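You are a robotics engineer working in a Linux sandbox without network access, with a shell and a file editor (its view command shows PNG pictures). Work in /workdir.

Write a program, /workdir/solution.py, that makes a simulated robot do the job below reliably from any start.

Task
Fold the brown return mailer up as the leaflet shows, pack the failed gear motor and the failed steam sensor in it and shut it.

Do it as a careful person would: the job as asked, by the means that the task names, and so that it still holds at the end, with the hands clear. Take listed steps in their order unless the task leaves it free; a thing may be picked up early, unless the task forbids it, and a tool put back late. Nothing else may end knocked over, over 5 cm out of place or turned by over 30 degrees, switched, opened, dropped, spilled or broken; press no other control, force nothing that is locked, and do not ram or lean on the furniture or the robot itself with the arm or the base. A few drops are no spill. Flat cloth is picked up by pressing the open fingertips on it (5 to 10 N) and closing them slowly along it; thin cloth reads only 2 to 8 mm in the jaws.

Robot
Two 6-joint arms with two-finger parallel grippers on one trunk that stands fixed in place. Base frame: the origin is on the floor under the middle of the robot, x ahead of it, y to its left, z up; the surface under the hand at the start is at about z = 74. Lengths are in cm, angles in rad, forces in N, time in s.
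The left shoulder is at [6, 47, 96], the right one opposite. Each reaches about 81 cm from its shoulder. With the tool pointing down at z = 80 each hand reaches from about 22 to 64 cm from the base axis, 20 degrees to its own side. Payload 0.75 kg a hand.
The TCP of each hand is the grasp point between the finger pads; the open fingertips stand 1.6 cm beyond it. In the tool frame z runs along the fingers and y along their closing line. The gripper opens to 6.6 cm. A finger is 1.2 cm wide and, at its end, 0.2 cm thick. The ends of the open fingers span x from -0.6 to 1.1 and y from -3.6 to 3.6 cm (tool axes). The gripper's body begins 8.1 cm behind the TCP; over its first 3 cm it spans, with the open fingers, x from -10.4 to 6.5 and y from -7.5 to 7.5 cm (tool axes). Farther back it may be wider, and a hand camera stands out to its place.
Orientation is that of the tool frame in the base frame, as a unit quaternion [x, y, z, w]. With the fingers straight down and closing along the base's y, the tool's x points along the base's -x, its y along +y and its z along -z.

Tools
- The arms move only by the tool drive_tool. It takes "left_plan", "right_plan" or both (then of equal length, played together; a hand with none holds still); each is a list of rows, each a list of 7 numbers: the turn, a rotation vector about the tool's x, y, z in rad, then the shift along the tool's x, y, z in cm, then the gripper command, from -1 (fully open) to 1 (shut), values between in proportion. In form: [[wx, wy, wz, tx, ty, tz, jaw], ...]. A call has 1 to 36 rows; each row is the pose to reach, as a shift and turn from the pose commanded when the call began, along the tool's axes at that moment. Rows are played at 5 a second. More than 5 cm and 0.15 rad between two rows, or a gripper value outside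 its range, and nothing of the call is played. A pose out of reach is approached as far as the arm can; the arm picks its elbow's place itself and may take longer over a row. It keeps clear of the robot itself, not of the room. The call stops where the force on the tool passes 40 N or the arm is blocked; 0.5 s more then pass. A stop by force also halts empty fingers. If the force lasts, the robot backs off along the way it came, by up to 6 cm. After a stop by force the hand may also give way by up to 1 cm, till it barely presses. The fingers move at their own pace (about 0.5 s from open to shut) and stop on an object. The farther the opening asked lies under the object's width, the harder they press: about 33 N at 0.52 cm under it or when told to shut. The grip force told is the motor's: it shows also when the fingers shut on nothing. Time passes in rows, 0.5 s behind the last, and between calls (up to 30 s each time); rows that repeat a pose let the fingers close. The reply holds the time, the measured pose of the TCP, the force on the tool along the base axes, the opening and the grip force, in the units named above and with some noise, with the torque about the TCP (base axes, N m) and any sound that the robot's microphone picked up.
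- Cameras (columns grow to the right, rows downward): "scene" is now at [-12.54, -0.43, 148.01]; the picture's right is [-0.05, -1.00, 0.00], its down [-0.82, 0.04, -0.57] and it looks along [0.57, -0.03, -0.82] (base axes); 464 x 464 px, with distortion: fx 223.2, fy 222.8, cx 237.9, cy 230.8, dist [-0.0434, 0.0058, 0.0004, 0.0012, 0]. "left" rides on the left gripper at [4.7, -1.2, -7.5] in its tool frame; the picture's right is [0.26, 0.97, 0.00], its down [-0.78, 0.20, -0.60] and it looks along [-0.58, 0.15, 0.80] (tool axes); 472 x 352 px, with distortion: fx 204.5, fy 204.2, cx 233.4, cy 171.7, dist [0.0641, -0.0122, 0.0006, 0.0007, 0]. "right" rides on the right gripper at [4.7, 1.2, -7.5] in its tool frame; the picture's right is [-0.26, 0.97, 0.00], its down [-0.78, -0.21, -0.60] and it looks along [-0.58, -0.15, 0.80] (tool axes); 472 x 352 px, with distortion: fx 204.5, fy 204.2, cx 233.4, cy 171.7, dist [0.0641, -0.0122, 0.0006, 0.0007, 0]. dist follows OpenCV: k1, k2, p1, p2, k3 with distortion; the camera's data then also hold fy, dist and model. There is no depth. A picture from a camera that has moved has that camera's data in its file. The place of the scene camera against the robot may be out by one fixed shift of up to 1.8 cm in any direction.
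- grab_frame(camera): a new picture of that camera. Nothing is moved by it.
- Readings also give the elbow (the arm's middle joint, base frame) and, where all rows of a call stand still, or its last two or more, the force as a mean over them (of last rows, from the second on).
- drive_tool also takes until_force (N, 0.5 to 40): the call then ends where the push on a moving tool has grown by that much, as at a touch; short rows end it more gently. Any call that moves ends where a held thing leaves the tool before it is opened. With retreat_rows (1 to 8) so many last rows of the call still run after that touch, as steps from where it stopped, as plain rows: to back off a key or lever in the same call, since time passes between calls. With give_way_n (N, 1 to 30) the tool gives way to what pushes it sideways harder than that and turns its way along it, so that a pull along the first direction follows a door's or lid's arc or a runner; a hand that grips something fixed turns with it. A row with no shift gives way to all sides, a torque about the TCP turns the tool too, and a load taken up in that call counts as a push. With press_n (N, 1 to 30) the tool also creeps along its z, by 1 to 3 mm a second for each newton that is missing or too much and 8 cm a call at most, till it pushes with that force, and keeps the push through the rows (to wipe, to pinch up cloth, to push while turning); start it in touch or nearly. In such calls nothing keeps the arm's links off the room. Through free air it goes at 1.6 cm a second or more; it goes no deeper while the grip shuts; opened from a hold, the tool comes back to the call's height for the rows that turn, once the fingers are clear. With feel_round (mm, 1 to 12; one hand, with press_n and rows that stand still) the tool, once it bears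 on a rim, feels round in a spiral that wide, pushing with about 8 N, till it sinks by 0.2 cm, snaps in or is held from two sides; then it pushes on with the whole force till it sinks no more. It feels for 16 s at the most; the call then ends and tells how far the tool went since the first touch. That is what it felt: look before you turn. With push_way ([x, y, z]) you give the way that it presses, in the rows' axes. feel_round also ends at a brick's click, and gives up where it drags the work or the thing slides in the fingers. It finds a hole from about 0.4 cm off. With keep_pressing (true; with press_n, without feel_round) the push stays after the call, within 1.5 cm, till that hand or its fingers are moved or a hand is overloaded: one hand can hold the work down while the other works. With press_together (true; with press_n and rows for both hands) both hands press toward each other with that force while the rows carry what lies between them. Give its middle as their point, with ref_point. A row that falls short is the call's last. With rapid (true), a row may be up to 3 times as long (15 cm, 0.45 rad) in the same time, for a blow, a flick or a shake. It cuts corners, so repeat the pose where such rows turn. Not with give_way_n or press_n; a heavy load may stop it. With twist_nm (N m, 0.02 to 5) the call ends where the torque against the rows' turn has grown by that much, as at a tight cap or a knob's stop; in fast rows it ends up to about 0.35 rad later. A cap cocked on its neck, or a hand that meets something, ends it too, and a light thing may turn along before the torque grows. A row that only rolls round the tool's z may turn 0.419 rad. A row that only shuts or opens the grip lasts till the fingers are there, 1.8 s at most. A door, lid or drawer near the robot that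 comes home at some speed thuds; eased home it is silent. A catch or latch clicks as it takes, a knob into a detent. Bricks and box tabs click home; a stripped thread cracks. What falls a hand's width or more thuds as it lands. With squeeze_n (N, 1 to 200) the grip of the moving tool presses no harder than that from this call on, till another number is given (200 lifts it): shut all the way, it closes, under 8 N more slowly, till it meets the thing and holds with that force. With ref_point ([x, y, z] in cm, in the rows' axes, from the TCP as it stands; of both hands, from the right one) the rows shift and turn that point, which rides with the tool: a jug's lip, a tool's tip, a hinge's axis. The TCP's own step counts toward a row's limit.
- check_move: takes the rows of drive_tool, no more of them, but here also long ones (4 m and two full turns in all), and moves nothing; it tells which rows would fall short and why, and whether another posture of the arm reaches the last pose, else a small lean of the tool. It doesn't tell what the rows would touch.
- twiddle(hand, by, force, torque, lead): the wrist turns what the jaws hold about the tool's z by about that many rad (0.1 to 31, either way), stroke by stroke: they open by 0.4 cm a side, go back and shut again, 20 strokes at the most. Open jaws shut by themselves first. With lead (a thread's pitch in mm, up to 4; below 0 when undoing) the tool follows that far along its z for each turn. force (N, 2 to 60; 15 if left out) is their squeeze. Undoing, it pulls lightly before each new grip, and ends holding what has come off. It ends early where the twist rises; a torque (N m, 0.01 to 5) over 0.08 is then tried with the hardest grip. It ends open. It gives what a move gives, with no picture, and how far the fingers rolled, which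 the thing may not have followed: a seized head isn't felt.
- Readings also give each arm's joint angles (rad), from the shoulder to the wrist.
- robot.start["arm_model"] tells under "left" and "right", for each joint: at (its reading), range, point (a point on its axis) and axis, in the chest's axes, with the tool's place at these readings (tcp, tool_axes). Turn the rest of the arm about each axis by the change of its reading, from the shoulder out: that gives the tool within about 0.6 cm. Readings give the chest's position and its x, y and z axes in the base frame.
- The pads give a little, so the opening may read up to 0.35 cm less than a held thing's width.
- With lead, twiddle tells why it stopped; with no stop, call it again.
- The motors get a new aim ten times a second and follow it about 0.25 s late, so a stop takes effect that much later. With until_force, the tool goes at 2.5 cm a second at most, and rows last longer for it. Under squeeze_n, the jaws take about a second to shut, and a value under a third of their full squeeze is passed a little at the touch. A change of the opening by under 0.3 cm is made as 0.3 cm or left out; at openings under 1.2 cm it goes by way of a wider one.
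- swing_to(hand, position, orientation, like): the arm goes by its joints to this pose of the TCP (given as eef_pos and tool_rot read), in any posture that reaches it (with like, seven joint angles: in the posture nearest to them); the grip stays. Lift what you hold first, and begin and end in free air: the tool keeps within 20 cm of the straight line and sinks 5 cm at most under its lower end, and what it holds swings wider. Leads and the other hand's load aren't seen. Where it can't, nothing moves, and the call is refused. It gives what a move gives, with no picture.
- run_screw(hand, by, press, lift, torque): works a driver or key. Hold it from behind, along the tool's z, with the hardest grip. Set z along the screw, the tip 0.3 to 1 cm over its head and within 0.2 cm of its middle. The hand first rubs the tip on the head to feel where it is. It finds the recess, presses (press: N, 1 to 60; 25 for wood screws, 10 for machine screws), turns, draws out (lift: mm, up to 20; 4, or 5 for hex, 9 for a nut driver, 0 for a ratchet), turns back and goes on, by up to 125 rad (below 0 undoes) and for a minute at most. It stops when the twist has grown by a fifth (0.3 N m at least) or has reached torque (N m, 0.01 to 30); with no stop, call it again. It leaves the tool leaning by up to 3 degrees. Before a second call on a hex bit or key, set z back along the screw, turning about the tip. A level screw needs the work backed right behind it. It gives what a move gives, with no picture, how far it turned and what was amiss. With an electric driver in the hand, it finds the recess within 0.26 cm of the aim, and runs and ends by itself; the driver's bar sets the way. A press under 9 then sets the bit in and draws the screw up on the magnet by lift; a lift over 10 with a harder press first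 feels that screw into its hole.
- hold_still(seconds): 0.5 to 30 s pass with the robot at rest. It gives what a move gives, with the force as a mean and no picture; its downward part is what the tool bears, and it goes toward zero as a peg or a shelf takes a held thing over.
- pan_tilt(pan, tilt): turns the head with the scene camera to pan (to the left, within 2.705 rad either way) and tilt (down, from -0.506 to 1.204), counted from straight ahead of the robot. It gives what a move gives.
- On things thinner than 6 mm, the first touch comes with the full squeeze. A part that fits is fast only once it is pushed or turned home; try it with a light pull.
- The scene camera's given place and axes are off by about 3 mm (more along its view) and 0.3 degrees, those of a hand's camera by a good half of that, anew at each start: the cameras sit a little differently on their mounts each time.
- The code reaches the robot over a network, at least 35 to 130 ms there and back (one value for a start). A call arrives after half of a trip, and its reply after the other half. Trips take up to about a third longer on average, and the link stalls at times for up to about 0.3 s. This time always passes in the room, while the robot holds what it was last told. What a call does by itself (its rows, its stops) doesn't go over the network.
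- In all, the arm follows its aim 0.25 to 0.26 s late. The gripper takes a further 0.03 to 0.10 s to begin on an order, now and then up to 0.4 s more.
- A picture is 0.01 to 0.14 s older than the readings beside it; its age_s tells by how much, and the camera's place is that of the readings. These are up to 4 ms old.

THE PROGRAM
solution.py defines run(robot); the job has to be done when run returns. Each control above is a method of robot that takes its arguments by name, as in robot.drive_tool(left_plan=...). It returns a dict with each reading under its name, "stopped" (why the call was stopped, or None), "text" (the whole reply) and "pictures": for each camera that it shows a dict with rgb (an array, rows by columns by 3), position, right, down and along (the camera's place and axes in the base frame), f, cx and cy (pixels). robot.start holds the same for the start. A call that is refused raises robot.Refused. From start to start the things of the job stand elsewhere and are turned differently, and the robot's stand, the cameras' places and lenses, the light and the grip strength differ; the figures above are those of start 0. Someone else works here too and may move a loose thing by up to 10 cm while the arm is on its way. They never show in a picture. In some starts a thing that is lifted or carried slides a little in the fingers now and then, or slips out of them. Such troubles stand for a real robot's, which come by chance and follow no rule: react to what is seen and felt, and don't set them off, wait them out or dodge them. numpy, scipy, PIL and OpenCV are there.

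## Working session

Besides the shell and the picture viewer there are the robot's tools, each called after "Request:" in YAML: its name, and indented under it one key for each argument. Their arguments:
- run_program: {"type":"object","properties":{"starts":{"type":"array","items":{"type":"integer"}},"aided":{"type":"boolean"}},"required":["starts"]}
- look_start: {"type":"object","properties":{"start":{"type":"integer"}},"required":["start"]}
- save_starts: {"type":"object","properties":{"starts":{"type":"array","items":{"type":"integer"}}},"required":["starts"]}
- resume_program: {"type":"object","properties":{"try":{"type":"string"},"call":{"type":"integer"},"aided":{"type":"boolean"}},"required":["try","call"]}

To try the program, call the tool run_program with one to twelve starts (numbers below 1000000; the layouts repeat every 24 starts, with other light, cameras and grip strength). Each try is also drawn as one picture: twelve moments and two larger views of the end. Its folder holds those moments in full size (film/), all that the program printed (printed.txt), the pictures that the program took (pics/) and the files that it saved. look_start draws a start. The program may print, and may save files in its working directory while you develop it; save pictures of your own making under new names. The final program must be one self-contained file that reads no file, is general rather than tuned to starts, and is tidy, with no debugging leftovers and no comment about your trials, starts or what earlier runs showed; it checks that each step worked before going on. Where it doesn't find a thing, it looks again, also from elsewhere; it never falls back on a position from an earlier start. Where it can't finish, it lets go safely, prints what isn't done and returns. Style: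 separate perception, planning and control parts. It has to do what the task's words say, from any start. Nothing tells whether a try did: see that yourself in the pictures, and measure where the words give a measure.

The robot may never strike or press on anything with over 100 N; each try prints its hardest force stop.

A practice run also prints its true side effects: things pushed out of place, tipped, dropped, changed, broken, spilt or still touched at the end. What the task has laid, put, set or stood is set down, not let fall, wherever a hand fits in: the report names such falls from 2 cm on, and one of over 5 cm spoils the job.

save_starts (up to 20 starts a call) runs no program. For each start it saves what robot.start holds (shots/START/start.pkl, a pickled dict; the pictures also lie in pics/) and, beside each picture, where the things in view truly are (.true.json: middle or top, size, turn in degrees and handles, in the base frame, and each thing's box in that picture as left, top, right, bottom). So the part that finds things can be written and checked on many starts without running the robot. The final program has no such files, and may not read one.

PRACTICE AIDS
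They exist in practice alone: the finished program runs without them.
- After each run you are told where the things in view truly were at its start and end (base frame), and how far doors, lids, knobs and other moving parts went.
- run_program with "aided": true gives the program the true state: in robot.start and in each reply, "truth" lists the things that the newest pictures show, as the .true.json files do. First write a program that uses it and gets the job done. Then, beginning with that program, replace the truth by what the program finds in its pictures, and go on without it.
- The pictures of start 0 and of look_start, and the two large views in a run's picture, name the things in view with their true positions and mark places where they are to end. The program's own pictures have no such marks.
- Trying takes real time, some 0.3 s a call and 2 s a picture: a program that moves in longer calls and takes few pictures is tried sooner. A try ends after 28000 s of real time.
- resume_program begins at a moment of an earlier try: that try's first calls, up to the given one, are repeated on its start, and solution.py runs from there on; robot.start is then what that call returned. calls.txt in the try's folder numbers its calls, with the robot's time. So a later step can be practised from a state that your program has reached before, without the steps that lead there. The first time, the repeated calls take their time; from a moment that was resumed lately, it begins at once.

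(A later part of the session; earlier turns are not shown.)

```bash
cd /workdir; cat > solution.py <<'E'
import os, sys, numpy as np, cv2
from scipy.spatial.transform import Rotation as Rot
def frame(z, x):
    z=np.array(z,float);z/=np.linalg.norm(z);x=np.array(x,float);x-=z*(x@z);x/=np.linalg.norm(x)
    return np.column_stack([x,np.cross(z,x),z])
def run(robot):
    print(os.getcwd(), os.listdir('.'), os.path.exists('/workdir/tmp/geo.py'), sys.version, os.cpu_count())
    print([m for m in dir(robot) if not m.startswith('_')])
    s=robot.start
    print(s.get('truth'))
    cmd={h:(np.array(s[h+'_eef_pos']),Rot.from_quat(s[h+'_tool_rot']).as_matrix()) for h in('left','right')}
    def go(h,p,R,jaw=-1):
        p0,R0=cmd[h];p=np.array(p,float)
        w=Rot.from_matrix(R0.T@R).as_rotvec();t=R0.T@(p-p0)
        n=int(max(np.linalg.norm(w)/0.12,np.linalg.norm(t)/3))+1
        rows=[list(w*k/n)+list(t*k/n)+[jaw] for k in range(1,n+1)]
        r=robot.drive_tool(**{h+'_plan':rows})
        cmd[h]=(p,R)
        print(h,p,r['text'],list(r['pictures']),[k for k in r if k not in s])
        return r
    go('left',[30,35,100],frame([0,0,-1],[-1,0,0]))
    go('right',[48,-3,92],frame([0.6,0,-0.8],[-1,0,0]))
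    robot.grab_frame(camera='right')
    go('right',[55,-3,88],frame([0.6,0,-0.8],[-1,0,0]))
    robot.grab_frame(camera='right')
    go('right',[45,-3,92],frame([-0.5,0,-0.8],[-1,0,0]))
    robot.grab_frame(camera='right')
    go('right',[35,-10,95],frame([0,0,-1],[-1,0,0]),1)
    go('left',[35,10,97],frame([0,-0.7,-0.7],[0,1,0]),-1)
    robot.grab_frame(camera='left')
    r=robot.grab_frame(camera='scene')
    print(r['text'])
E
```

```text
(no output)
```

Request:
run_program:
  starts: [23]
  aided: true

```text
start 23: the program ran to its end; ended at 13 s after 11 calls; force stops 0; side effects: none; picture: runs/004_start23/film.png
truly, at the start (base frame, cm): brown return mailer middle [35.1, -1.9, 74.1], turned -82.0 degrees; failed gear motor middle [39.5, 29.3, 74.9], turned -104.0 degrees; brown return mailer inside top [35.5, -1.9, 74.3], turned -82.0 degrees; failed steam sensor middle [30.6, -28.9, 74.9], turned -89.0 degrees; brown return mailer right inner wall middle [37.6, -19.4, 74.1], turned to -0.0 degrees (shut 90.0, open 0.0); brown return mailer right wall top middle [37.2, -16.2, 74.1], turned to -0.0 degrees (shut 90.0, open 0.0); brown return mailer right outer wall middle [36.7, -13.0, 74.1], turned to -0.0 degrees (shut 90.0, open 0.0); brown return mailer right front ear middle [29.0, -13.0, 74.1], turned to -0.0 degrees (shut 90.0, open 0.0); brown return mailer right back ear middle [44.1, -10.8, 74.1], turned to 0.0 degrees (shut 90.0, open 0.0); brown return mailer left inner wall middle [32.6, 15.5, 74.1], turned to -0.0 degrees (shut 90.0, open 0.0); brown return mailer left wall top middle [33.0, 12.4, 74.1], turned to -0.0 degrees (shut 90.0, open 0.0); brown return mailer left outer wall middle [33.5, 9.2,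 74.1], turned to -0.0 degrees (shut 90.0, open 0.0); brown return mailer left front ear middle [26.1, 7.0, 74.1], turned to -0.0 degrees (shut 90.0, open 0.0); brown return mailer left back ear middle [41.2, 9.2, 74.1], turned to 0.0 degrees (shut 90.0, open 0.0); brown return mailer right lid wing middle [51.7, -8.9, 74.1], turned to 0.0 degrees (shut 90.0, open 0.0); brown return mailer front wall middle [27.4, -3.0, 74.1], turned to 0.0 degrees (shut 90.0, open 0.0)
truly, at the end (base frame, cm): brown return mailer middle [35.1, -1.9, 74.1], turned -82.0 degrees; failed gear motor middle [39.5, 29.3, 74.9], turned -104.0 degrees; brown return mailer inside top [35.5, -1.9, 74.3], turned -82.0 degrees; failed steam sensor middle [30.6, -28.9, 74.9], turned -89.0 degrees; brown return mailer right back ear middle [44.1, -10.8, 74.1], turned to 0.0 degrees (shut 90.0, open 0.0); brown return mailer right outer wall middle [36.7, -13.0, 74.1], turned to -0.0 degrees (shut 90.0, open 0.0); brown return mailer back wall middle [42.8, -0.8, 74.1], turned to -0.0 degrees (shut 90.0, open 0.0); brown return mailer right lid wing middle [51.7, -8.9, 74.1], turned to 0.0 degrees (shut 90.0, open 0.0); brown return mailer right wall top middle [37.2, -16.2, 74.1], turned to -0.0 degrees (shut 90.0, open 0.0); brown return mailer lid middle [50.4, 0.3, 74.1], turned to -0.0 degrees (shut 90.0, open 0.0); brown return mailer right inner wall middle [37.6, -19.4, 74.1], turned to -0.0 degrees (shut 90.0, open 0.0); brown return mailer right front ear middle [29.0, -13.0, 74.1], turned to -0.0 degrees (shut 90.0, open 0.0); brown return mailer front wall middle [27.4, -3.0, 74.1], turned to 0.0 degrees (shut 90.0, open 0.0); brown return mailer tuck flap middle [57.6, 1.3, 74.1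], turned to -0.0 degrees (shut 90.0, open 0.0); brown return mailer left back ear middle [41.2, 9.2, 74.1], turned to 0.0 degrees (shut 90.0, open 0.0); brown return mailer left lid wing middle [49.1, 9.5, 74.1], turned to 0.0 degrees (shut 90.0, open 0.0)
truly, parts that move: brown return mailer right inner wall turns from 90 (shut) to 0 (open) degrees: -0 at the start, -0 to -0 on the way, -0 at the end; brown return mailer right wall top turns from 90 (shut) to 0 (open) degrees: -0 at the start, -0 to -0 on the way, -0 at the end; brown return mailer right outer wall turns from 90 (shut) to 0 (open) degrees: -0 at the start, -0 to -0 on the way, -0 at the end; brown return mailer right front ear turns from 90 (shut) to 0 (open) degrees: -0 at the start, -0 to -0 on the way, -0 at the end; brown return mailer right back ear turns from 90 (shut) to 0 (open) degrees: 0 at the start, 0 to 0 on the way, 0 at the end; brown return mailer left inner wall turns from 90 (shut) to 0 (open) degrees: -0 at the start, -0 to -0 on the way, -0 at the end; brown return mailer left wall top turns from 90 (shut) to 0 (open) degrees: -0 at the start, -0 to -0 on the way, -0 at the end; brown return mailer left outer wall turns from 90 (shut) to 0 (open) degrees: -0 at the start, -0 to -0 on the way, -0 at the end
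s: [52.39, -2.86, 89.3]
right_tool_rot: [-0.001, 0.985, 0.003, 0.17]
right_force: [0.6, 0.9, 0.9]
right_wrist_torque: [0.11, -0.21, 0.05]
right_gripper_width: 6.59
right_grip_force: 0.1
right_joint angles: [0.836, 1.126, 0.0, 0.29, -0.248, 1.491, 0.826]
right_elbow: [25.89, -25.01, 103.51]
right hand out of reach, approached as far as the arm can: row 4 (row 4: the arm is stretched; short by 1.0 cm and 0.122 rad)
right joints allow a turn about the tool's z of: [2.094, -3.84]
chest position: [0.01, 0.01, 96.01]
chest axes: [[1.0, 0.0, 0.0], [0.0, 1.0, 0.0], [0.0, 0.0, 1.0]]
head pan, tilt: [0.04, 1.197] [] ['right hand out of reach, approached as far as the arm can', "right joints allow a turn about the tool's z of"]
right [ 35. -10.  95.] time: 9.0
left_eef_pos: [29.92, 34.86, 99.94]
left_tool_rot: [-0.002, 1.0, -0.002, -0.005]
left_force: [3.9, -2.3, 0.8]
left_wrist_torque: [0.09, 0.1, -0.01]
left_gripper_width: 6.59
left_grip_force: 0.0
left_joint angles: [0.463, -0.271, 0.0, 2.063, 0.009, 1.358, 0.464]
left_elbow: [4.02, 48.01, 126.52]
right_eef_pos: [43.71, -9.97, 82.18]
right_tool_rot: [0.001, 0.905, -0.006, 0.425]
right_force: [4.4, 6.2, -5.3]
right_wrist_torque: [0.13, 0.14, 0.13]
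right_gripper_width: 0.0
right_grip_force: 22.9
right_joint angles: [1.031, 0.639, 0.0, 1.737, -1.325, 0.756, 2.059]
right_elbow: [17.7, -27.6, 116.52]
right joints allow a turn about the tool's z of: [0.873, -5.061]
chest position: [0.01, 0.01, 96.01]
chest axes: [[1.0, 0.0, 0.0], [0.0, 1.0, 0.0], [0.0, 0.0, 1.0]]
head pan, tilt: [0.04, 1.197] [] ["right joints allow a turn about the tool's z of"]
left [35. 10. 97.] time: 12.6
left_eef_pos: [34.96, 10.37, 96.99]
left_tool_rot: [0.652, 0.655, -0.268, 0.271]
left_force: [-5.3, 3.4, -0.8]
left_wrist_torque: [0.05, -0.15, 0.11]
left_gripper_width: 6.59
left_grip_force: 0.0
left_joint angles: [0.665, 0.134, 0.0, 1.911, 0.908, 0.773, -1.473]
left_elbow: [13.79, 40.89, 124.89]
right_eef_pos: [43.74, -10.05, 82.34]
right_tool_rot: [-0.001, 0.904, -0.006, 0.428]
right_force: [3.7, 5.5, -5.2]
right_wrist_torque: [0.09, 0.11, 0.04]
right_gripper_width: 0.0
right_grip_force: 22.7
right_joint angles: [1.031, 0.634, 0.0, 1.744, -1.339, 0.757, 2.068]
right_elbow: [17.59, -27.7, 116.61]
left joints allow a turn about the tool's z of: [1.571, -4.538]
chest position: [0.01, 0.01, 96.01]
chest axes: [[1.0, 0.0, 0.0], [0.0, 1.0, 0.0], [0.0, 0.0, 1.0]]
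head pan, tilt: [0.04, 1.197] [] ["left joints allow a turn about the tool's z of"]
taken
```

```bash
cd /workdir; ls -R runs/004_start23; head -c 600 runs/004_start23/printed.txt; echo; grep -a "out of reach" runs/004_start23/printed.txt | cut -c1-200; cat runs/004_start23/calls.txt | cut -c1-200; ls
```

```text
runs/004_start23:
calls.txt
film
film.png
pics
printed.txt
solution.py

runs/004_start23/film:
00_0s.png
01_0s.png
02_6s.png
03_6s.png
04_6s.png
05_13s.png
06_13s.png
07_13s.png
08_13s.png
09_13s.png
10_13s.png
11_13s.png

runs/004_start23/pics:
000_left.json
000_left.png
000_right.json
000_right.png
000_scene.json
000_scene.png
003_right.json
003_right.png
006_right.json
006_right.png
008_right.json
008_right.png
012_left.json
012_left.png
013_scene.json
013_scene.png
/workdir/runs/004_start23 ['.link', 'solution.py', 'printed.txt', 'pics'] True 3.13.15 (main, Aug  5 2026, 12:25:43) [GCC 15.3.0] 2
['Refused', 'start']
[{'name': 'brown return mailer', 'centre': [35.1, -1.9, 74.1], 'size': [16.6, 9.8, 0.3], 'yaw': -82.0, 'tilt': 0, 'foot_top_z': [74.0, 74.3]}, {'name': 'failed gear motor', 'centre': [39.5, 29.3, 74.9], 'size': [4.9, 4.9, 1.9], 'yaw': -104.0, 'tilt': 0, 'foot_top_z': [74.0, 75.9]}, {'name': 'brown return mailer inside', 'top': [35.5, -1.9, 74.3], 'size': [12.2, 7.1], 'yaw': -82.0}, {'name': 'failed steam sensor', 'centre': [30.6, -28.9, 74.9],
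right hand out of reach, approached as far as the arm can: row 4 (row 4: the arm is stretched; short by 1.0 cm and 0.122 rad)
head pan, tilt: [0.04, 1.197] [] ['right hand out of reach, approached as far as the arm can', "right joints allow a turn about the tool's z of"]
1 2.0 s drive_tool
2 4.2 s drive_tool
3 4.3 s grab_frame
4 5.5 s drive_tool
5 5.6 s grab_frame
6 7.0 s drive_tool
7 7.1 s grab_frame
8 9.0 s drive_tool
9 12.6 s drive_tool
10 12.7 s grab_frame
11 12.8 s grab_frame
pics
runs
shots
solution.py
start0
tmp
```

View /workdir/runs/004_start23/film.png

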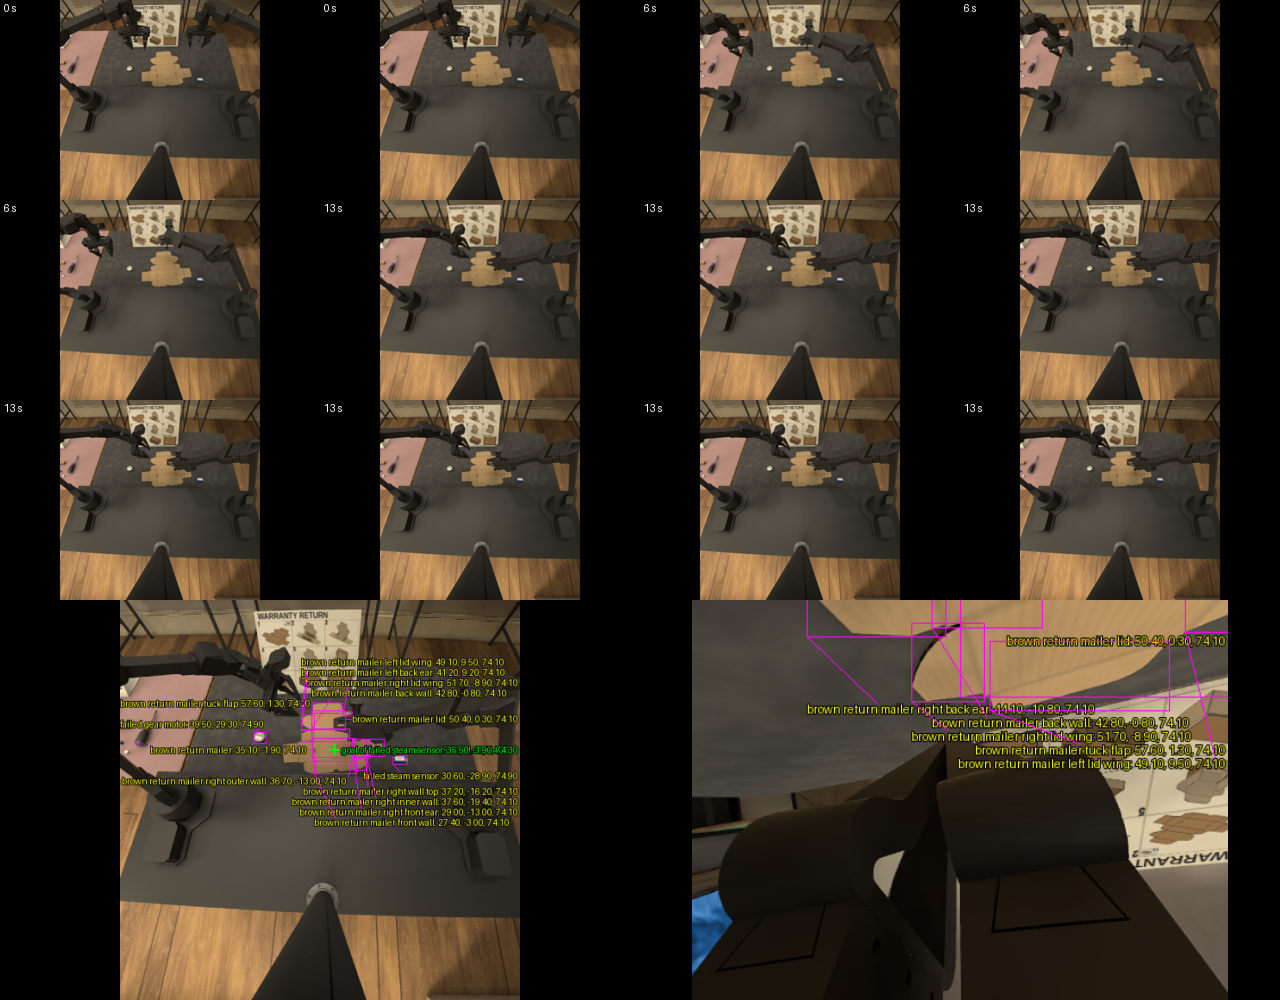

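```bash
cd /workdir; python3 -c "
import cv2,numpy as np
p='runs/004_start23/pics/'
a=[cv2.imread(p+n+'.png') for n in ['003_right','006_right','008_right','012_left']]
a=[cv2.resize(x[::-1,::-1],None,fx=2,fy=2,interpolation=cv2.INTER_CUBIC) for x in a]
cv2.imwrite('tmp/a.png',np.vstack([np.hstack(a[:2]),np.hstack(a[2:])]))
"
```

```text
(no output)
```

View /workdir/tmp/a.png

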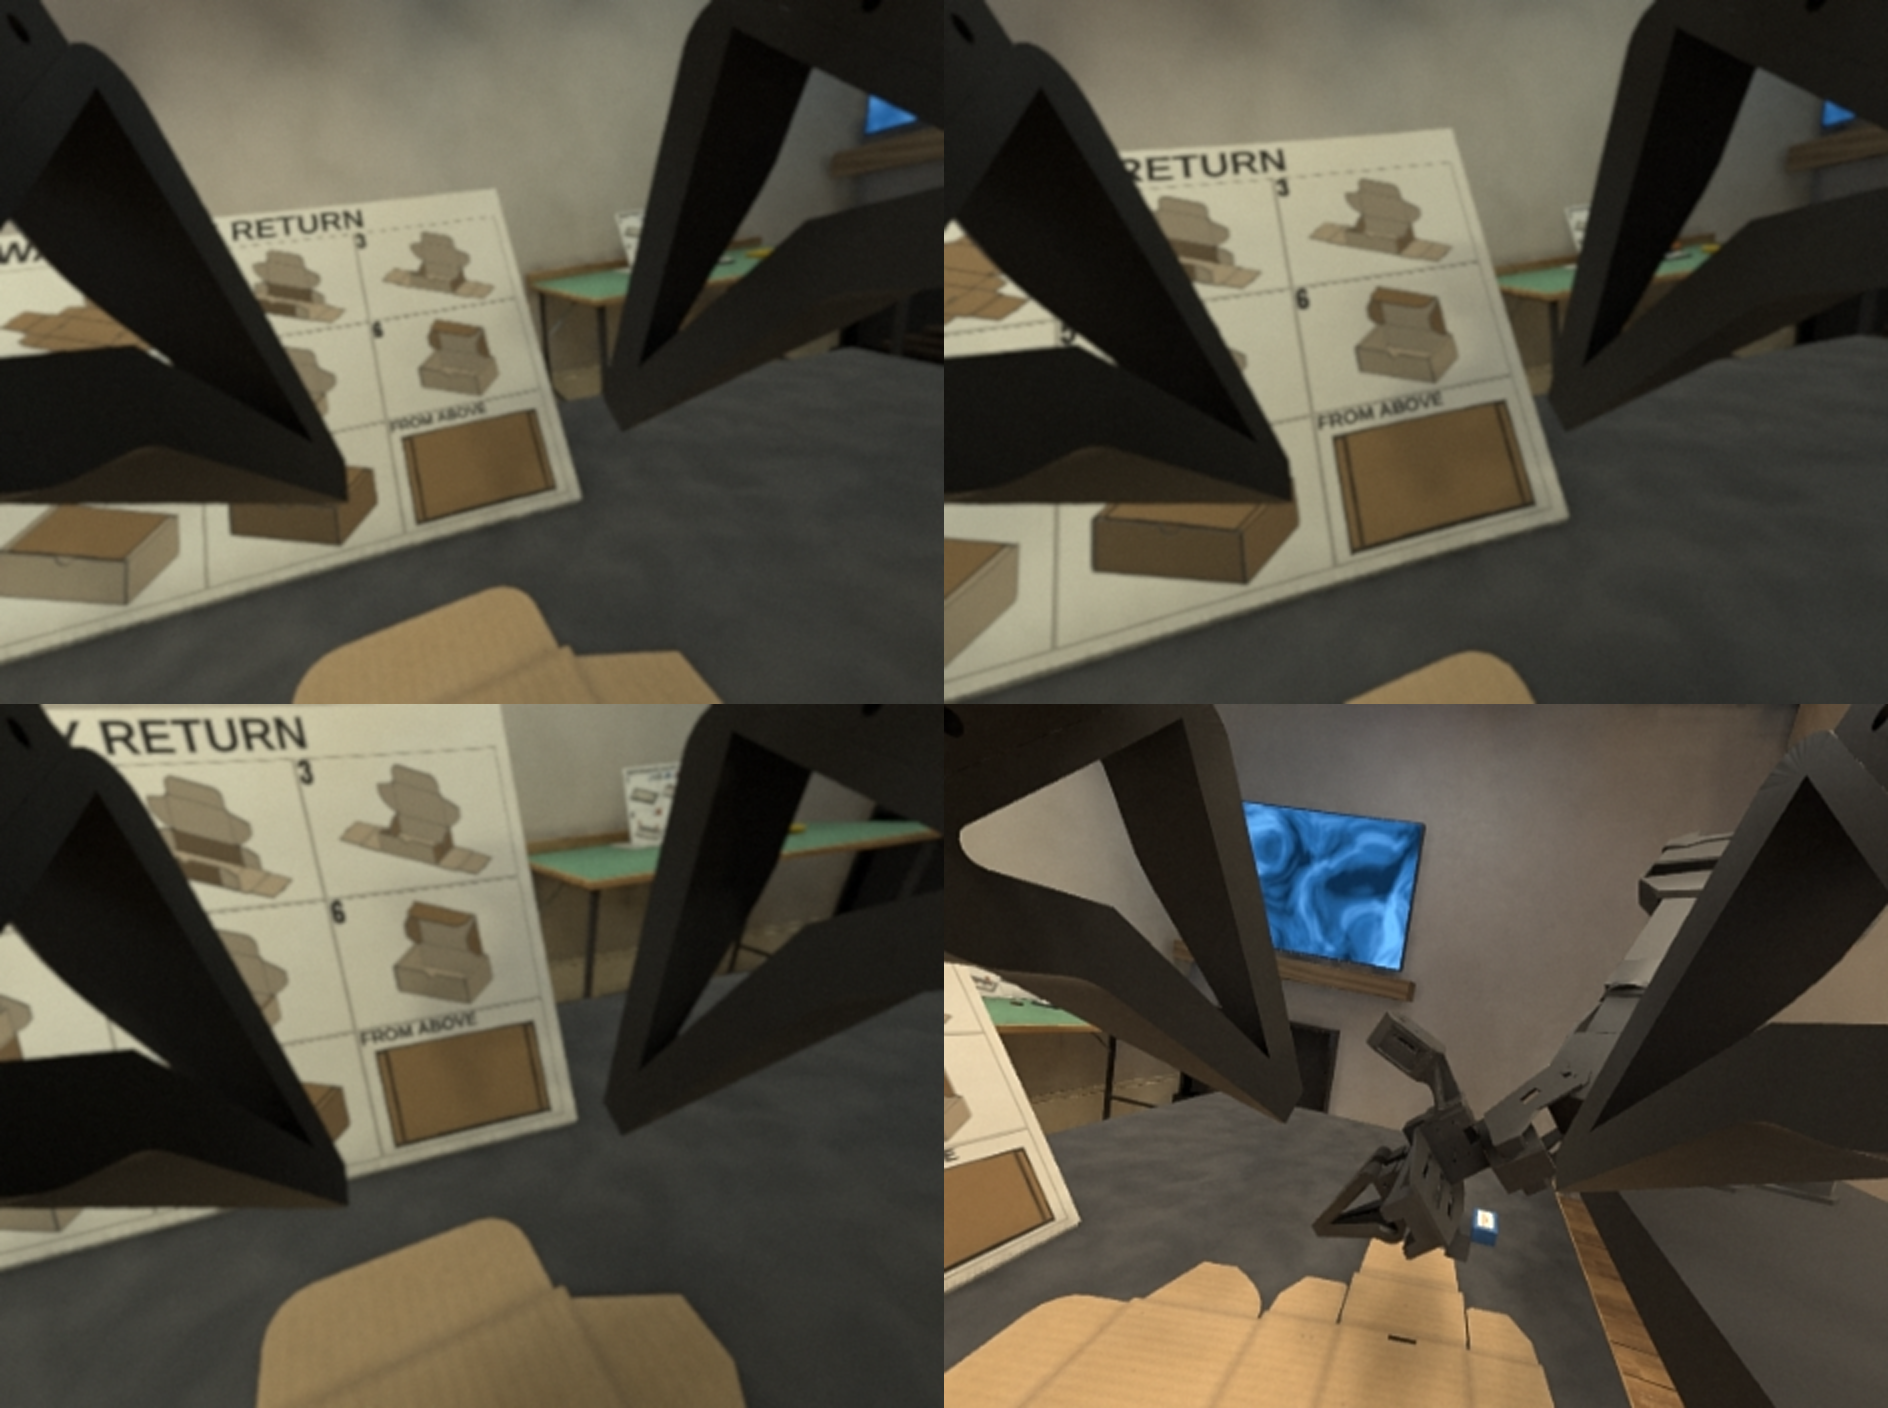

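```bash
mkdir -p /workdir/dev; cd /workdir; cat > dev/lib.py <<'E'
import numpy as np, cv2, pickle
from scipy.spatial.transform import Rotation as Rot
np.set_printoptions(precision=2,suppress=True,linewidth=200)
A=lambda *a: np.array(a,float)
def unit(v): v=np.asarray(v,float); return v/np.linalg.norm(v)
def frame(z, x=None, y=None):
    z=unit(z)
    if x is None:
        x=np.cross(y,z)
    x=np.array(x,float);x=unit(x-z*(x@z))
    return np.column_stack([x,np.cross(z,x),z])
def rot(axis,deg): return Rot.from_rotvec(unit(axis)*np.radians(deg)).as_matrix()
def rv(R): return Rot.from_matrix(R).as_rotvec()
def rod(a,t):
    K=np.array([[0,-a[2],a[1]],[a[2],0,-a[0]],[-a[1],a[0],0]]);return np.eye(3)+np.sin(t)*K+(1-np.cos(t))*K@K
class Kin:
    J=[0,1,3,4,5,6]
    def __init__(s,m):
        s.at=np.array(m['at'])[s.J];s.rng=np.array(m['range'])[s.J];s.pt=np.array(m['point'])[s.J]+[0,0,96];s.ax=np.array([unit(m['axis'][j]) for j in s.J])
        s.tcp=np.array(m['tcp'])+[0,0,96];s.R=Rot.from_matrix(np.array(m['tool_axes']).T).as_matrix()
    def fk(s,q,full=False):
        R=np.eye(3);t=np.zeros(3);P=[];Ax=[]
        for i in range(6):
            P.append(R@s.pt[i]+t);Ax.append(R@s.ax[i])
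            Ri=rod(s.ax[i],q[i]-s.at[i]);t=t+R@(s.pt[i]-Ri@s.pt[i]);R=R@Ri
        p=R@s.tcp+t
        return (p,R@s.R,np.array(P),np.array(Ax)) if full else (p,R@s.R)
    def jac(s,q):
        p,R,P,Ax=s.fk(q,True);return np.vstack([np.cross(Ax,p-P).T,Ax.T])
    def ik(s,p,R,q,n=60):
        q=np.array(q,float)
        for _ in range(n):
            p0,R0,P,Ax=s.fk(q,True);e=np.r_[p-p0,20*rv(R@R0.T)]
            if np.linalg.norm(e)<1e-2:break
            J=np.vstack([np.cross(Ax,p0-P).T,20*Ax.T])
            d=np.linalg.solve(J.T@J+0.5*np.eye(6),J.T@e);d*=min(1,0.3/np.abs(d).max())
            q=np.clip(q+d,s.rng[:,0],s.rng[:,1])
        return q,np.linalg.norm(e)
def project(cam,P):
    d=np.atleast_2d(P)-cam['position'];z=d@cam['along'];x=d@cam['right']/z;y=d@cam['down']/z
    k1,k2,p1,p2,k3=cam['dist'];r=x*x+y*y;g=1+k1*r+k2*r*r+k3*r**3
    return np.c_[cam['cx']+cam['f']*(x*g+2*p1*x*y+p2*(r+2*x*x)),cam['cy']+cam['fy']*(y*g+p1*(r+2*y*y)+2*p2*x*y)]
def rays(cam,uv):
    K=np.array([[cam['f'],0,cam['cx']],[0,cam['fy'],cam['cy']],[0,0,1]])
    n=cv2.undistortPointsIter(np.asarray(uv,float).reshape(-1,1,2),K,np.array(cam['dist'],float),None,None,(3,30,1e-6)).reshape(-1,2)
    return n[:,:1]*cam['right']+n[:,1:]*cam['down']+np.array(cam['along'])
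SH={'front wall':'F','back wall':'B','lid':'L','tuck flap':'T','left front ear':'lfe','right front ear':'rfe','left back ear':'lbe','right back ear':'rbe',
 'left outer wall':'lo','left wall top':'lt','left inner wall':'li','right outer wall':'ro','right wall top':'rt','right inner wall':'ri','left lid wing':'lw','right lid wing':'rw'}
class Bot:
    def __init__(s,robot,cmd=None):
        s.r=robot;s.last=robot.start;s.n=0
        s.cmd={h:s.pose(h) for h in('left','right')} if cmd is None else cmd
        s.jaw={h:(1.0 if s.last[h+'_gripper_width']<0.2 else 1-s.last[h+'_gripper_width']/3.3) for h in('left','right')}
        s.jaw={h:float(np.clip(v,-1,1)) for h,v in s.jaw.items()}
        s.th={};s.note(s.last);s.hist=[]
    def pose(s,h): return np.array(s.last[h+'_eef_pos']),Rot.from_quat(s.last[h+'_tool_rot']).as_matrix()
    def note(s,r):
        s.fresh={}
        for t in r.get('truth') or []:
            s.fresh[t['name']]=s.th[t['name']]=t
    def call(s,name,**k):
        r=getattr(s.r,name)(**k);s.n+=1;s.note(r)
        if 'left_eef_pos' in r:s.last=r
        ex=[l for l in r['text'].split('\n') if not l.startswith(('time','left_','right_','chest','head pan','left joints','right joints','taken'))]
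        if ex:print('  !!',s.n,ex)
        return r
    def pic(s,c='scene'):
        return s.call('grab_frame',camera=c)['pictures'][c]
    def box(s):
        m=s.th['brown return mailer'];a=np.radians(m['yaw']);c=np.array(m['centre'],float);c[2]=74
        return c,np.array([[np.cos(a),-np.sin(a),0],[np.sin(a),np.cos(a),0],[0,0,1]])
    def angles(s):
        o=' '.join(f"{v}={s.fresh['brown return mailer '+k]['now']:.0f}" for k,v in SH.items() if 'brown return mailer '+k in s.fresh)
        m=s.fresh.get('brown return mailer')
        return (f"{m['centre']} {m['yaw']} t{m['tilt']} " if m else '')+o
    def show(s,tag='',hands=('left','right')):
        o=f"[{s.n}] {tag} t={s.last['time']}"
        for h in hands:
            p,R=s.pose(h);o+=f" | {h[0]} p{p} e{p-s.cmd[h][0]} F{np.array(s.last[h+'_force']).round(0)} w{s.last[h+'_gripper_width']}"
        print(o,'|',s.angles())
    def go(s,left=None,right=None,v=3.0,w=0.12,**kw):
        """each: list of (p,R[,jaw]) waypoints; equal lengths"""
        W={h:x for h,x in(('left',left),('right',right)) if x is not None}
        W={h:([x] if isinstance(x,tuple) else x) for h,x in W.items()}
        rows={h:[] for h in W};cur={h:(*s.cmd[h],s.jaw[h]) for h in W}
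        for i in range(max(len(x) for x in W.values())):
            nx={}
            for h in W:
                a=W[h][min(i,len(W[h])-1)]
                nx[h]=(cur[h][0] if a[0] is None else np.array(a[0],float),cur[h][1] if a[1] is None else a[1],a[2] if len(a)>2 else cur[h][2])
            n=max(1,max(int(np.ceil(max(np.linalg.norm(nx[h][0]-cur[h][0])/v,np.linalg.norm(rv(cur[h][1].T@nx[h][1]))/w))) for h in W))
            for h in W:
                d=rv(cur[h][1].T@nx[h][1])
                for k in range(1,n+1):
                    rows[h].append((cur[h][0]+(nx[h][0]-cur[h][0])*k/n,cur[h][1]@Rot.from_rotvec(d*k/n).as_matrix(),nx[h][2]))
            cur=nx
        N=len(next(iter(rows.values())))
        for a in range(0,N,36):
            k={}
            for h in W:
                p0,R0=s.cmd[h]
                k[h+'_plan']=[[*map(float,rv(R0.T@R)),*map(float,R0.T@(p-p0)),float(j)] for p,R,j in rows[h][a:a+36]]
            r=s.call('drive_tool',**k,**kw)
            for h in W:
                p,R,j=rows[h][a:a+36][-1];s.cmd[h]=(p,R);s.jaw[h]=j
                if r['stopped'] or any(x.startswith(h+' hand out of reach') for x in r): s.cmd[h]=s.pose(h)
            s.hist.append((s.n,dict(s.cmd),dict(s.jaw)))
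            if r['stopped']: print('  stopped',r['stopped']);break
        return r
    def save(s): pickle.dump(s.hist,open('hist.pkl','wb'))
E
cat > solution.py <<'E'
import sys; sys.path.insert(0,'/workdir/dev')
from lib import *
def run(robot):
    b=Bot(robot)
    D=frame([0,0,-1],[-1,0,0])
    b.go(left=([30,35,100],D),right=([50,-6,95],frame([0.45,0.1,-0.85],[-1,0,0])))
    b.pic('right')
    b.go(right=([52,3,97],frame([0.45,0.35,-0.8],[-1,0,0])))
    b.pic('right')
    b.go(right=([40,-30,100],D),left=([53,6,98],frame([0.4,-0.1,-0.85],[-1,0,0])))
    b.pic('left')
    b.go(left=([56,10,102],frame([0.5,-0.1,-0.8],[-1,0,0])))
    b.pic('left')
    # view of right gripper from the left camera
    b.go(left=([35,16,97],frame([0,-0.6,-0.8],[0,1,0])))
    b.go(right=([35,-6,92],D,1));b.pic('left');b.show()
    b.go(right=([35,-6,92],frame([0,0,-1],[0,1,0]),1));b.pic('left');b.show()
    b.go(right=([35,-6,92],frame([0,0,-1],[0,1,0]),-1));b.pic('left');b.show()
    for j in (-1,-0.5,0,0.5,1):
        b.go(right=([35,-6,92],None,j));b.pic('right');b.show()
E
```

```text
(no output)
```

Request:
run_program:
  starts: [23]

```text
start 23: the program ran to its end; ended at 24 s after 25 calls; force stops 0; side effects: none; picture: runs/005_start23/film.png
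truly, at the start (base frame, cm): brown return mailer middle [35.1, -1.9, 74.1], turned -82.0 degrees; failed gear motor middle [39.5, 29.3, 74.9], turned -104.0 degrees; brown return mailer inside top [35.5, -1.9, 74.3], turned -82.0 degrees; failed steam sensor middle [30.6, -28.9, 74.9], turned -89.0 degrees; brown return mailer right inner wall middle [37.6, -19.4, 74.1], turned to -0.0 degrees (shut 90.0, open 0.0); brown return mailer right wall top middle [37.2, -16.2, 74.1], turned to -0.0 degrees (shut 90.0, open 0.0); brown return mailer right outer wall middle [36.7, -13.0, 74.1], turned to -0.0 degrees (shut 90.0, open 0.0); brown return mailer right front ear middle [29.0, -13.0, 74.1], turned to -0.0 degrees (shut 90.0, open 0.0); brown return mailer right back ear middle [44.1, -10.8, 74.1], turned to 0.0 degrees (shut 90.0, open 0.0); brown return mailer left inner wall middle [32.6, 15.5, 74.1], turned to -0.0 degrees (shut 90.0, open 0.0); brown return mailer left wall top middle [33.0, 12.4, 74.1], turned to -0.0 degrees (shut 90.0, open 0.0); brown return mailer left outer wall middle [33.5, 9.2, 74.1], turned to -0.0 degrees (shut 90.0, open 0.0); brown return mailer left front ear middle [26.1, 7.0, 74.1], turned to -0.0 degrees (shut 90.0, open 0.0); brown return mailer left back ear middle [41.2, 9.2, 74.1], turned to 0.0 degrees (shut 90.0, open 0.0); brown return mailer right lid wing middle [51.7, -8.9, 74.1], turned to 0.0 degrees (shut 90.0, open 0.0); brown return mailer front wall middle [27.4, -3.0, 74.1], turned to 0.0 degrees (shut 90.0, open 0.0)
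truly, at the end (base frame, cm): brown return mailer middle [35.1, -1.9, 74.1], turned -82.0 degrees; failed gear motor middle [39.5, 29.3, 74.9], turned -104.0 degrees; brown return mailer inside top [35.5, -1.9, 74.3], turned -82.0 degrees; failed steam sensor middle [30.6, -28.9, 74.9], turned -89.0 degrees; brown return mailer right outer wall middle [36.7, -13.0, 74.1], turned to -0.0 degrees (shut 90.0, open 0.0); brown return mailer front wall middle [27.4, -3.0, 74.1], turned to 0.0 degrees (shut 90.0, open 0.0); brown return mailer back wall middle [42.8, -0.8, 74.1], turned to -0.0 degrees (shut 90.0, open 0.0); brown return mailer right front ear middle [29.0, -13.0, 74.1], turned to -0.0 degrees (shut 90.0, open 0.0); brown return mailer right back ear middle [44.1, -10.8, 74.1], turned to 0.0 degrees (shut 90.0, open 0.0); brown return mailer right wall top middle [37.2, -16.2, 74.1], turned to -0.0 degrees (shut 90.0, open 0.0); brown return mailer right inner wall middle [37.6, -19.4, 74.1], turned to -0.0 degrees (shut 90.0, open 0.0); brown return mailer left inner wall middle [32.6, 15.5, 74.1], turned to -0.0 degrees (shut 90.0, open 0.0); brown return mailer left outer wall middle [33.5, 9.2, 74.1], turned to -0.0 degrees (shut 90.0, open 0.0); brown return mailer left wall top middle [33.0, 12.4, 74.1], turned to -0.0 degrees (shut 90.0, open 0.0); brown return mailer left front ear middle [26.1, 7.0, 74.1], turned to -0.0 degrees (shut 90.0, open 0.0); brown return mailer left back ear middle [41.2, 9.2, 74.1], turned to 0.0 degrees (shut 90.0, open 0.0)
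truly, parts that move: brown return mailer right inner wall turns from 90 (shut) to 0 (open) degrees: -0 at the start, -0 to -0 on the way, -0 at the end; brown return mailer right wall top turns from 90 (shut) to 0 (open) degrees: -0 at the start, -0 to -0 on the way, -0 at the end; brown return mailer right outer wall turns from 90 (shut) to 0 (open) degrees: -0 at the start, -0 to -0 on the way, -0 at the end; brown return mailer right front ear turns from 90 (shut) to 0 (open) degrees: -0 at the start, -0 to -0 on the way, -0 at the end; brown return mailer right back ear turns from 90 (shut) to 0 (open) degrees: 0 at the start, 0 to 0 on the way, 0 at the end; brown return mailer left inner wall turns from 90 (shut) to 0 (open) degrees: -0 at the start, -0 to -0 on the way, -0 at the end; brown return mailer left wall top turns from 90 (shut) to 0 (open) degrees: -0 at the start, -0 to -0 on the way, -0 at the end; brown return mailer left outer wall turns from 90 (shut) to 0 (open) degrees: -0 at the start, -0 to -0 on the way, -0 at the end
[11]  t=14.0 | l p[34.98 15.74 96.71] e[-0.02 -0.26 -0.29] F[ 5. -4. -1.] w6.59 | r p[34.99 -6.24 92.17] e[-0.01 -0.24  0.17] F[-5. -8. -1.] w0.0 | 
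[13]  t=17.5 | l p[34.93 15.77 96.71] e[-0.07 -0.23 -0.29] F[ 4. -3. -2.] w6.59 | r p[35.14 -6.05 92.1 ] e[ 0.14 -0.05  0.1 ] F[-2. -2.  0.] w0.0 | 
[15]  t=18.8 | l p[34.92 15.77 96.72] e[-0.08 -0.23 -0.28] F[ 3. -3. -2.] w6.59 | r p[35.08 -6.03 92.08] e[ 0.08 -0.03  0.08] F[ 0. -1.  1.] w6.59 | 
[17]  t=19.7 | l p[34.91 15.78 96.72] e[-0.09 -0.22 -0.28] F[ 4. -2. -1.] w6.59 | r p[35.08 -6.03 92.07] e[ 0.08 -0.03  0.07] F[-0. -1.  1.] w6.59 | 
[19]  t=20.8 | l p[34.9  15.78 96.73] e[-0.1  -0.22 -0.27] F[ 3. -3. -2.] w6.59 | r p[35.13 -6.06 92.06] e[ 0.13 -0.06  0.06] F[-1. -2.  1.] w5.0 | 
[21]  t=22.1 | l p[34.9  15.79 96.73] e[-0.1  -0.21 -0.27] F[ 3. -2. -1.] w6.59 | r p[35.1  -6.02 92.04] e[ 0.1  -0.02  0.04] F[1. 2. 1.] w3.29 | 
[23]  t=23.2 | l p[34.89 15.79 96.74] e[-0.11 -0.21 -0.26] F[ 4. -3. -2.] w6.59 | r p[35.14 -6.01 92.12] e[ 0.14 -0.01  0.12] F[0. 1. 2.] w1.59 | 
[25]  t=24.3 | l p[34.88 15.8  96.75] e[-0.12 -0.2  -0.25] F[ 4. -3. -2.] w6.59 | r p[35.12 -6.04 92.11] e[ 0.12 -0.04  0.11] F[-4. -6. -1.] w0.0 |
```

```bash
cd /workdir; ls runs/005_start23/pics/*.png; cat > dev/mont.py <<'E'
import sys,cv2,numpy as np,glob
# mont.py run cols scale names...
def mont(ims,cols):
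    h=max(i.shape[0] for i in ims);w=max(i.shape[1] for i in ims)
    ims=[cv2.copyMakeBorder(i,0,h-i.shape[0],0,w-i.shape[1],0) for i in ims]
    while len(ims)%cols: ims.append(np.zeros_like(ims[0]))
    return np.vstack([np.hstack(ims[i:i+cols]) for i in range(0,len(ims),cols)])
if __name__=='__main__':
    run=glob.glob(f'/workdir/runs/{sys.argv[1]}_*')[0];cols=int(sys.argv[2]);sc=float(sys.argv[3]);ims=[]
    for n in sys.argv[4:]:
        for f in sorted(glob.glob(f'{run}/pics/*{n}*.png')):
            im=cv2.imread(f)
            if 'scene' in f:
                import json;from lib import project
                c={k:np.array(v) for k,v in json.load(open(f[:-3]+'json')).items()};u=project(c,[[37,0,80]])[0].astype(int)
                im=cv2.resize(cv2.getRectSubPix(im,(157,117),(float(u[0]),float(u[1]))),(472,352),interpolation=cv2.INTER_CUBIC)
            else: im=im[::-1,::-1].copy()
            im=(255*(im/255.)**0.75).astype(np.uint8)
            im=cv2.resize(im,None,fx=sc,fy=sc,interpolation=cv2.INTER_CUBIC)
            cv2.putText(im,f.split('/')[-1][:-4],(4,16),0,0.55,(0,255,255),2);ims.append(im)
    cv2.imwrite('/workdir/tmp/a.png',mont(ims,cols))
E
cd dev; python3 mont.py 005 2 2 002 004 006 008 003 005 007 009
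```

```text
runs/005_start23/pics/000_left.png
runs/005_start23/pics/000_right.png
runs/005_start23/pics/000_scene.png
runs/005_start23/pics/002_right.png
runs/005_start23/pics/004_right.png
runs/005_start23/pics/007_left.png
runs/005_start23/pics/009_left.png
runs/005_start23/pics/013_left.png
runs/005_start23/pics/015_left.png
runs/005_start23/pics/017_left.png
runs/005_start23/pics/020_right.png
runs/005_start23/pics/022_right.png
runs/005_start23/pics/024_right.png
runs/005_start23/pics/026_right.png
runs/005_start23/pics/028_right.png
```

View /workdir/tmp/a.png

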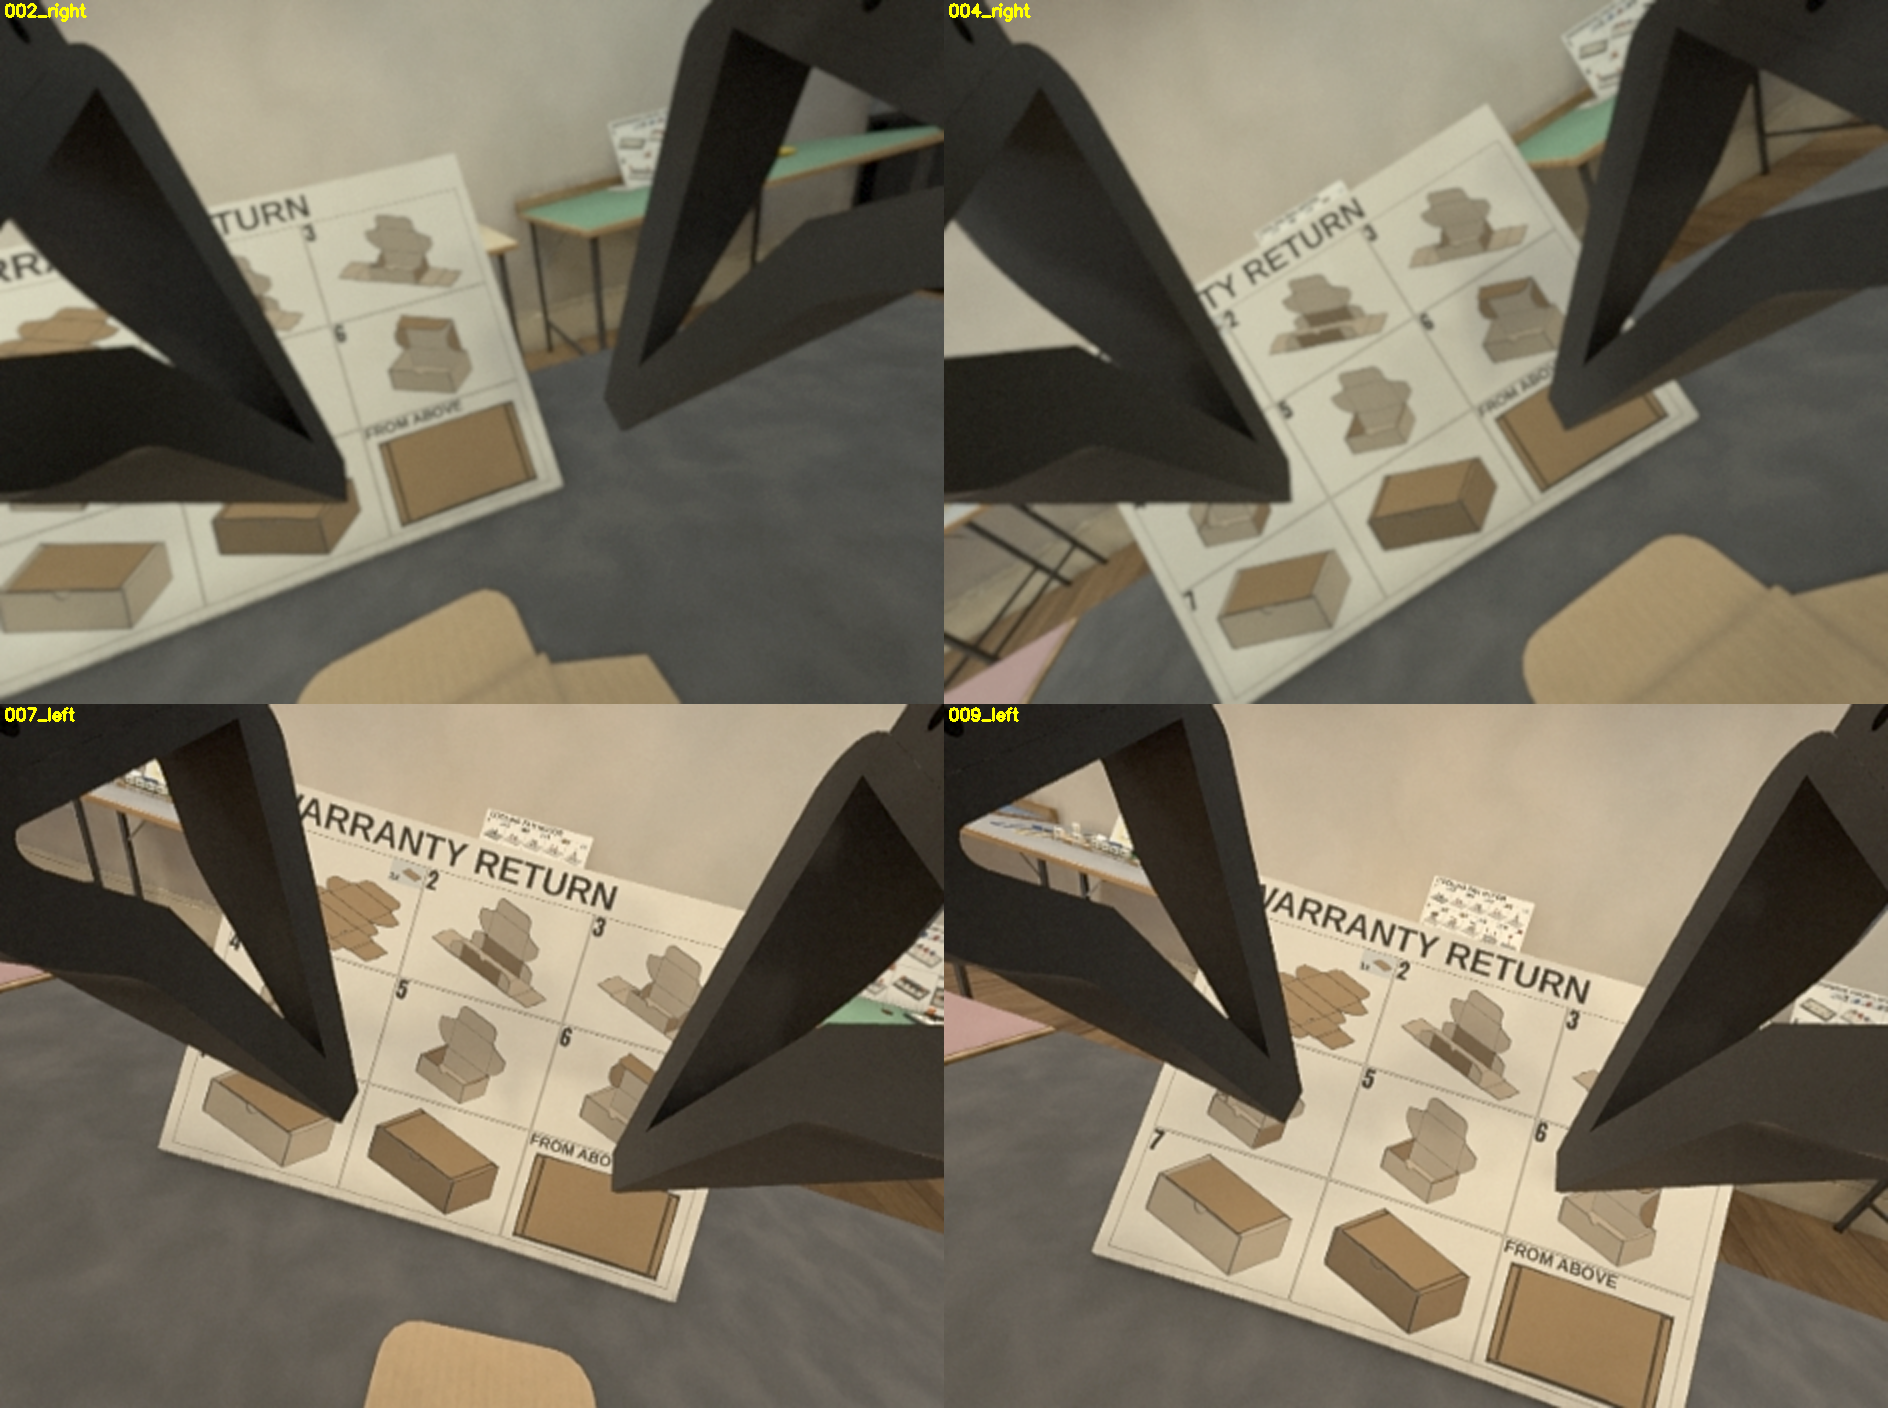

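```bash
cd /workdir/dev; cat > ../tmp/g.py <<'E'
import sys;sys.path.insert(0,'/workdir/dev')
from lib import *;import json
from mont import mont
p='/workdir/runs/005_start23/pics/'
ims=[]
# rectify on the plane through the tool centre: virtual orthographic-like view with cm grid
for n,R in (('013',frame([0,0,-1],[-1,0,0])),('015',frame([0,0,-1],[0,1,0])),('017',frame([0,0,-1],[0,1,0]))):
    c={k:np.array(v) for k,v in json.load(open(p+n+'_left.json')).items()};im=cv2.imread(p+n+'_left.png')
    S=30;u,v=np.meshgrid(np.arange(-12,12,1/S),np.arange(22,-4,-1/S))
    P=np.c_[35+u.ravel()*-1,np.full(u.size,-6.1),92.1+v.ravel()]
    m=project(c,P).astype(np.float32).reshape(*u.shape,2)
    o=cv2.remap(im,m[...,0],m[...,1],cv2.INTER_CUBIC);o=(255*(o/255.)**0.55).astype(np.uint8)
    for x in range(-12,12,2):
        for z in range(-4,22,2): cv2.circle(o,((x+12)*S,(22-z)*S),2 if (x or z) else 5,(0,0,255),-1)
    ims.append(o)
cv2.imwrite('/workdir/tmp/a.png',mont(ims,3))
E
python3 ../tmp/g.py
```

```text
(no output)
```

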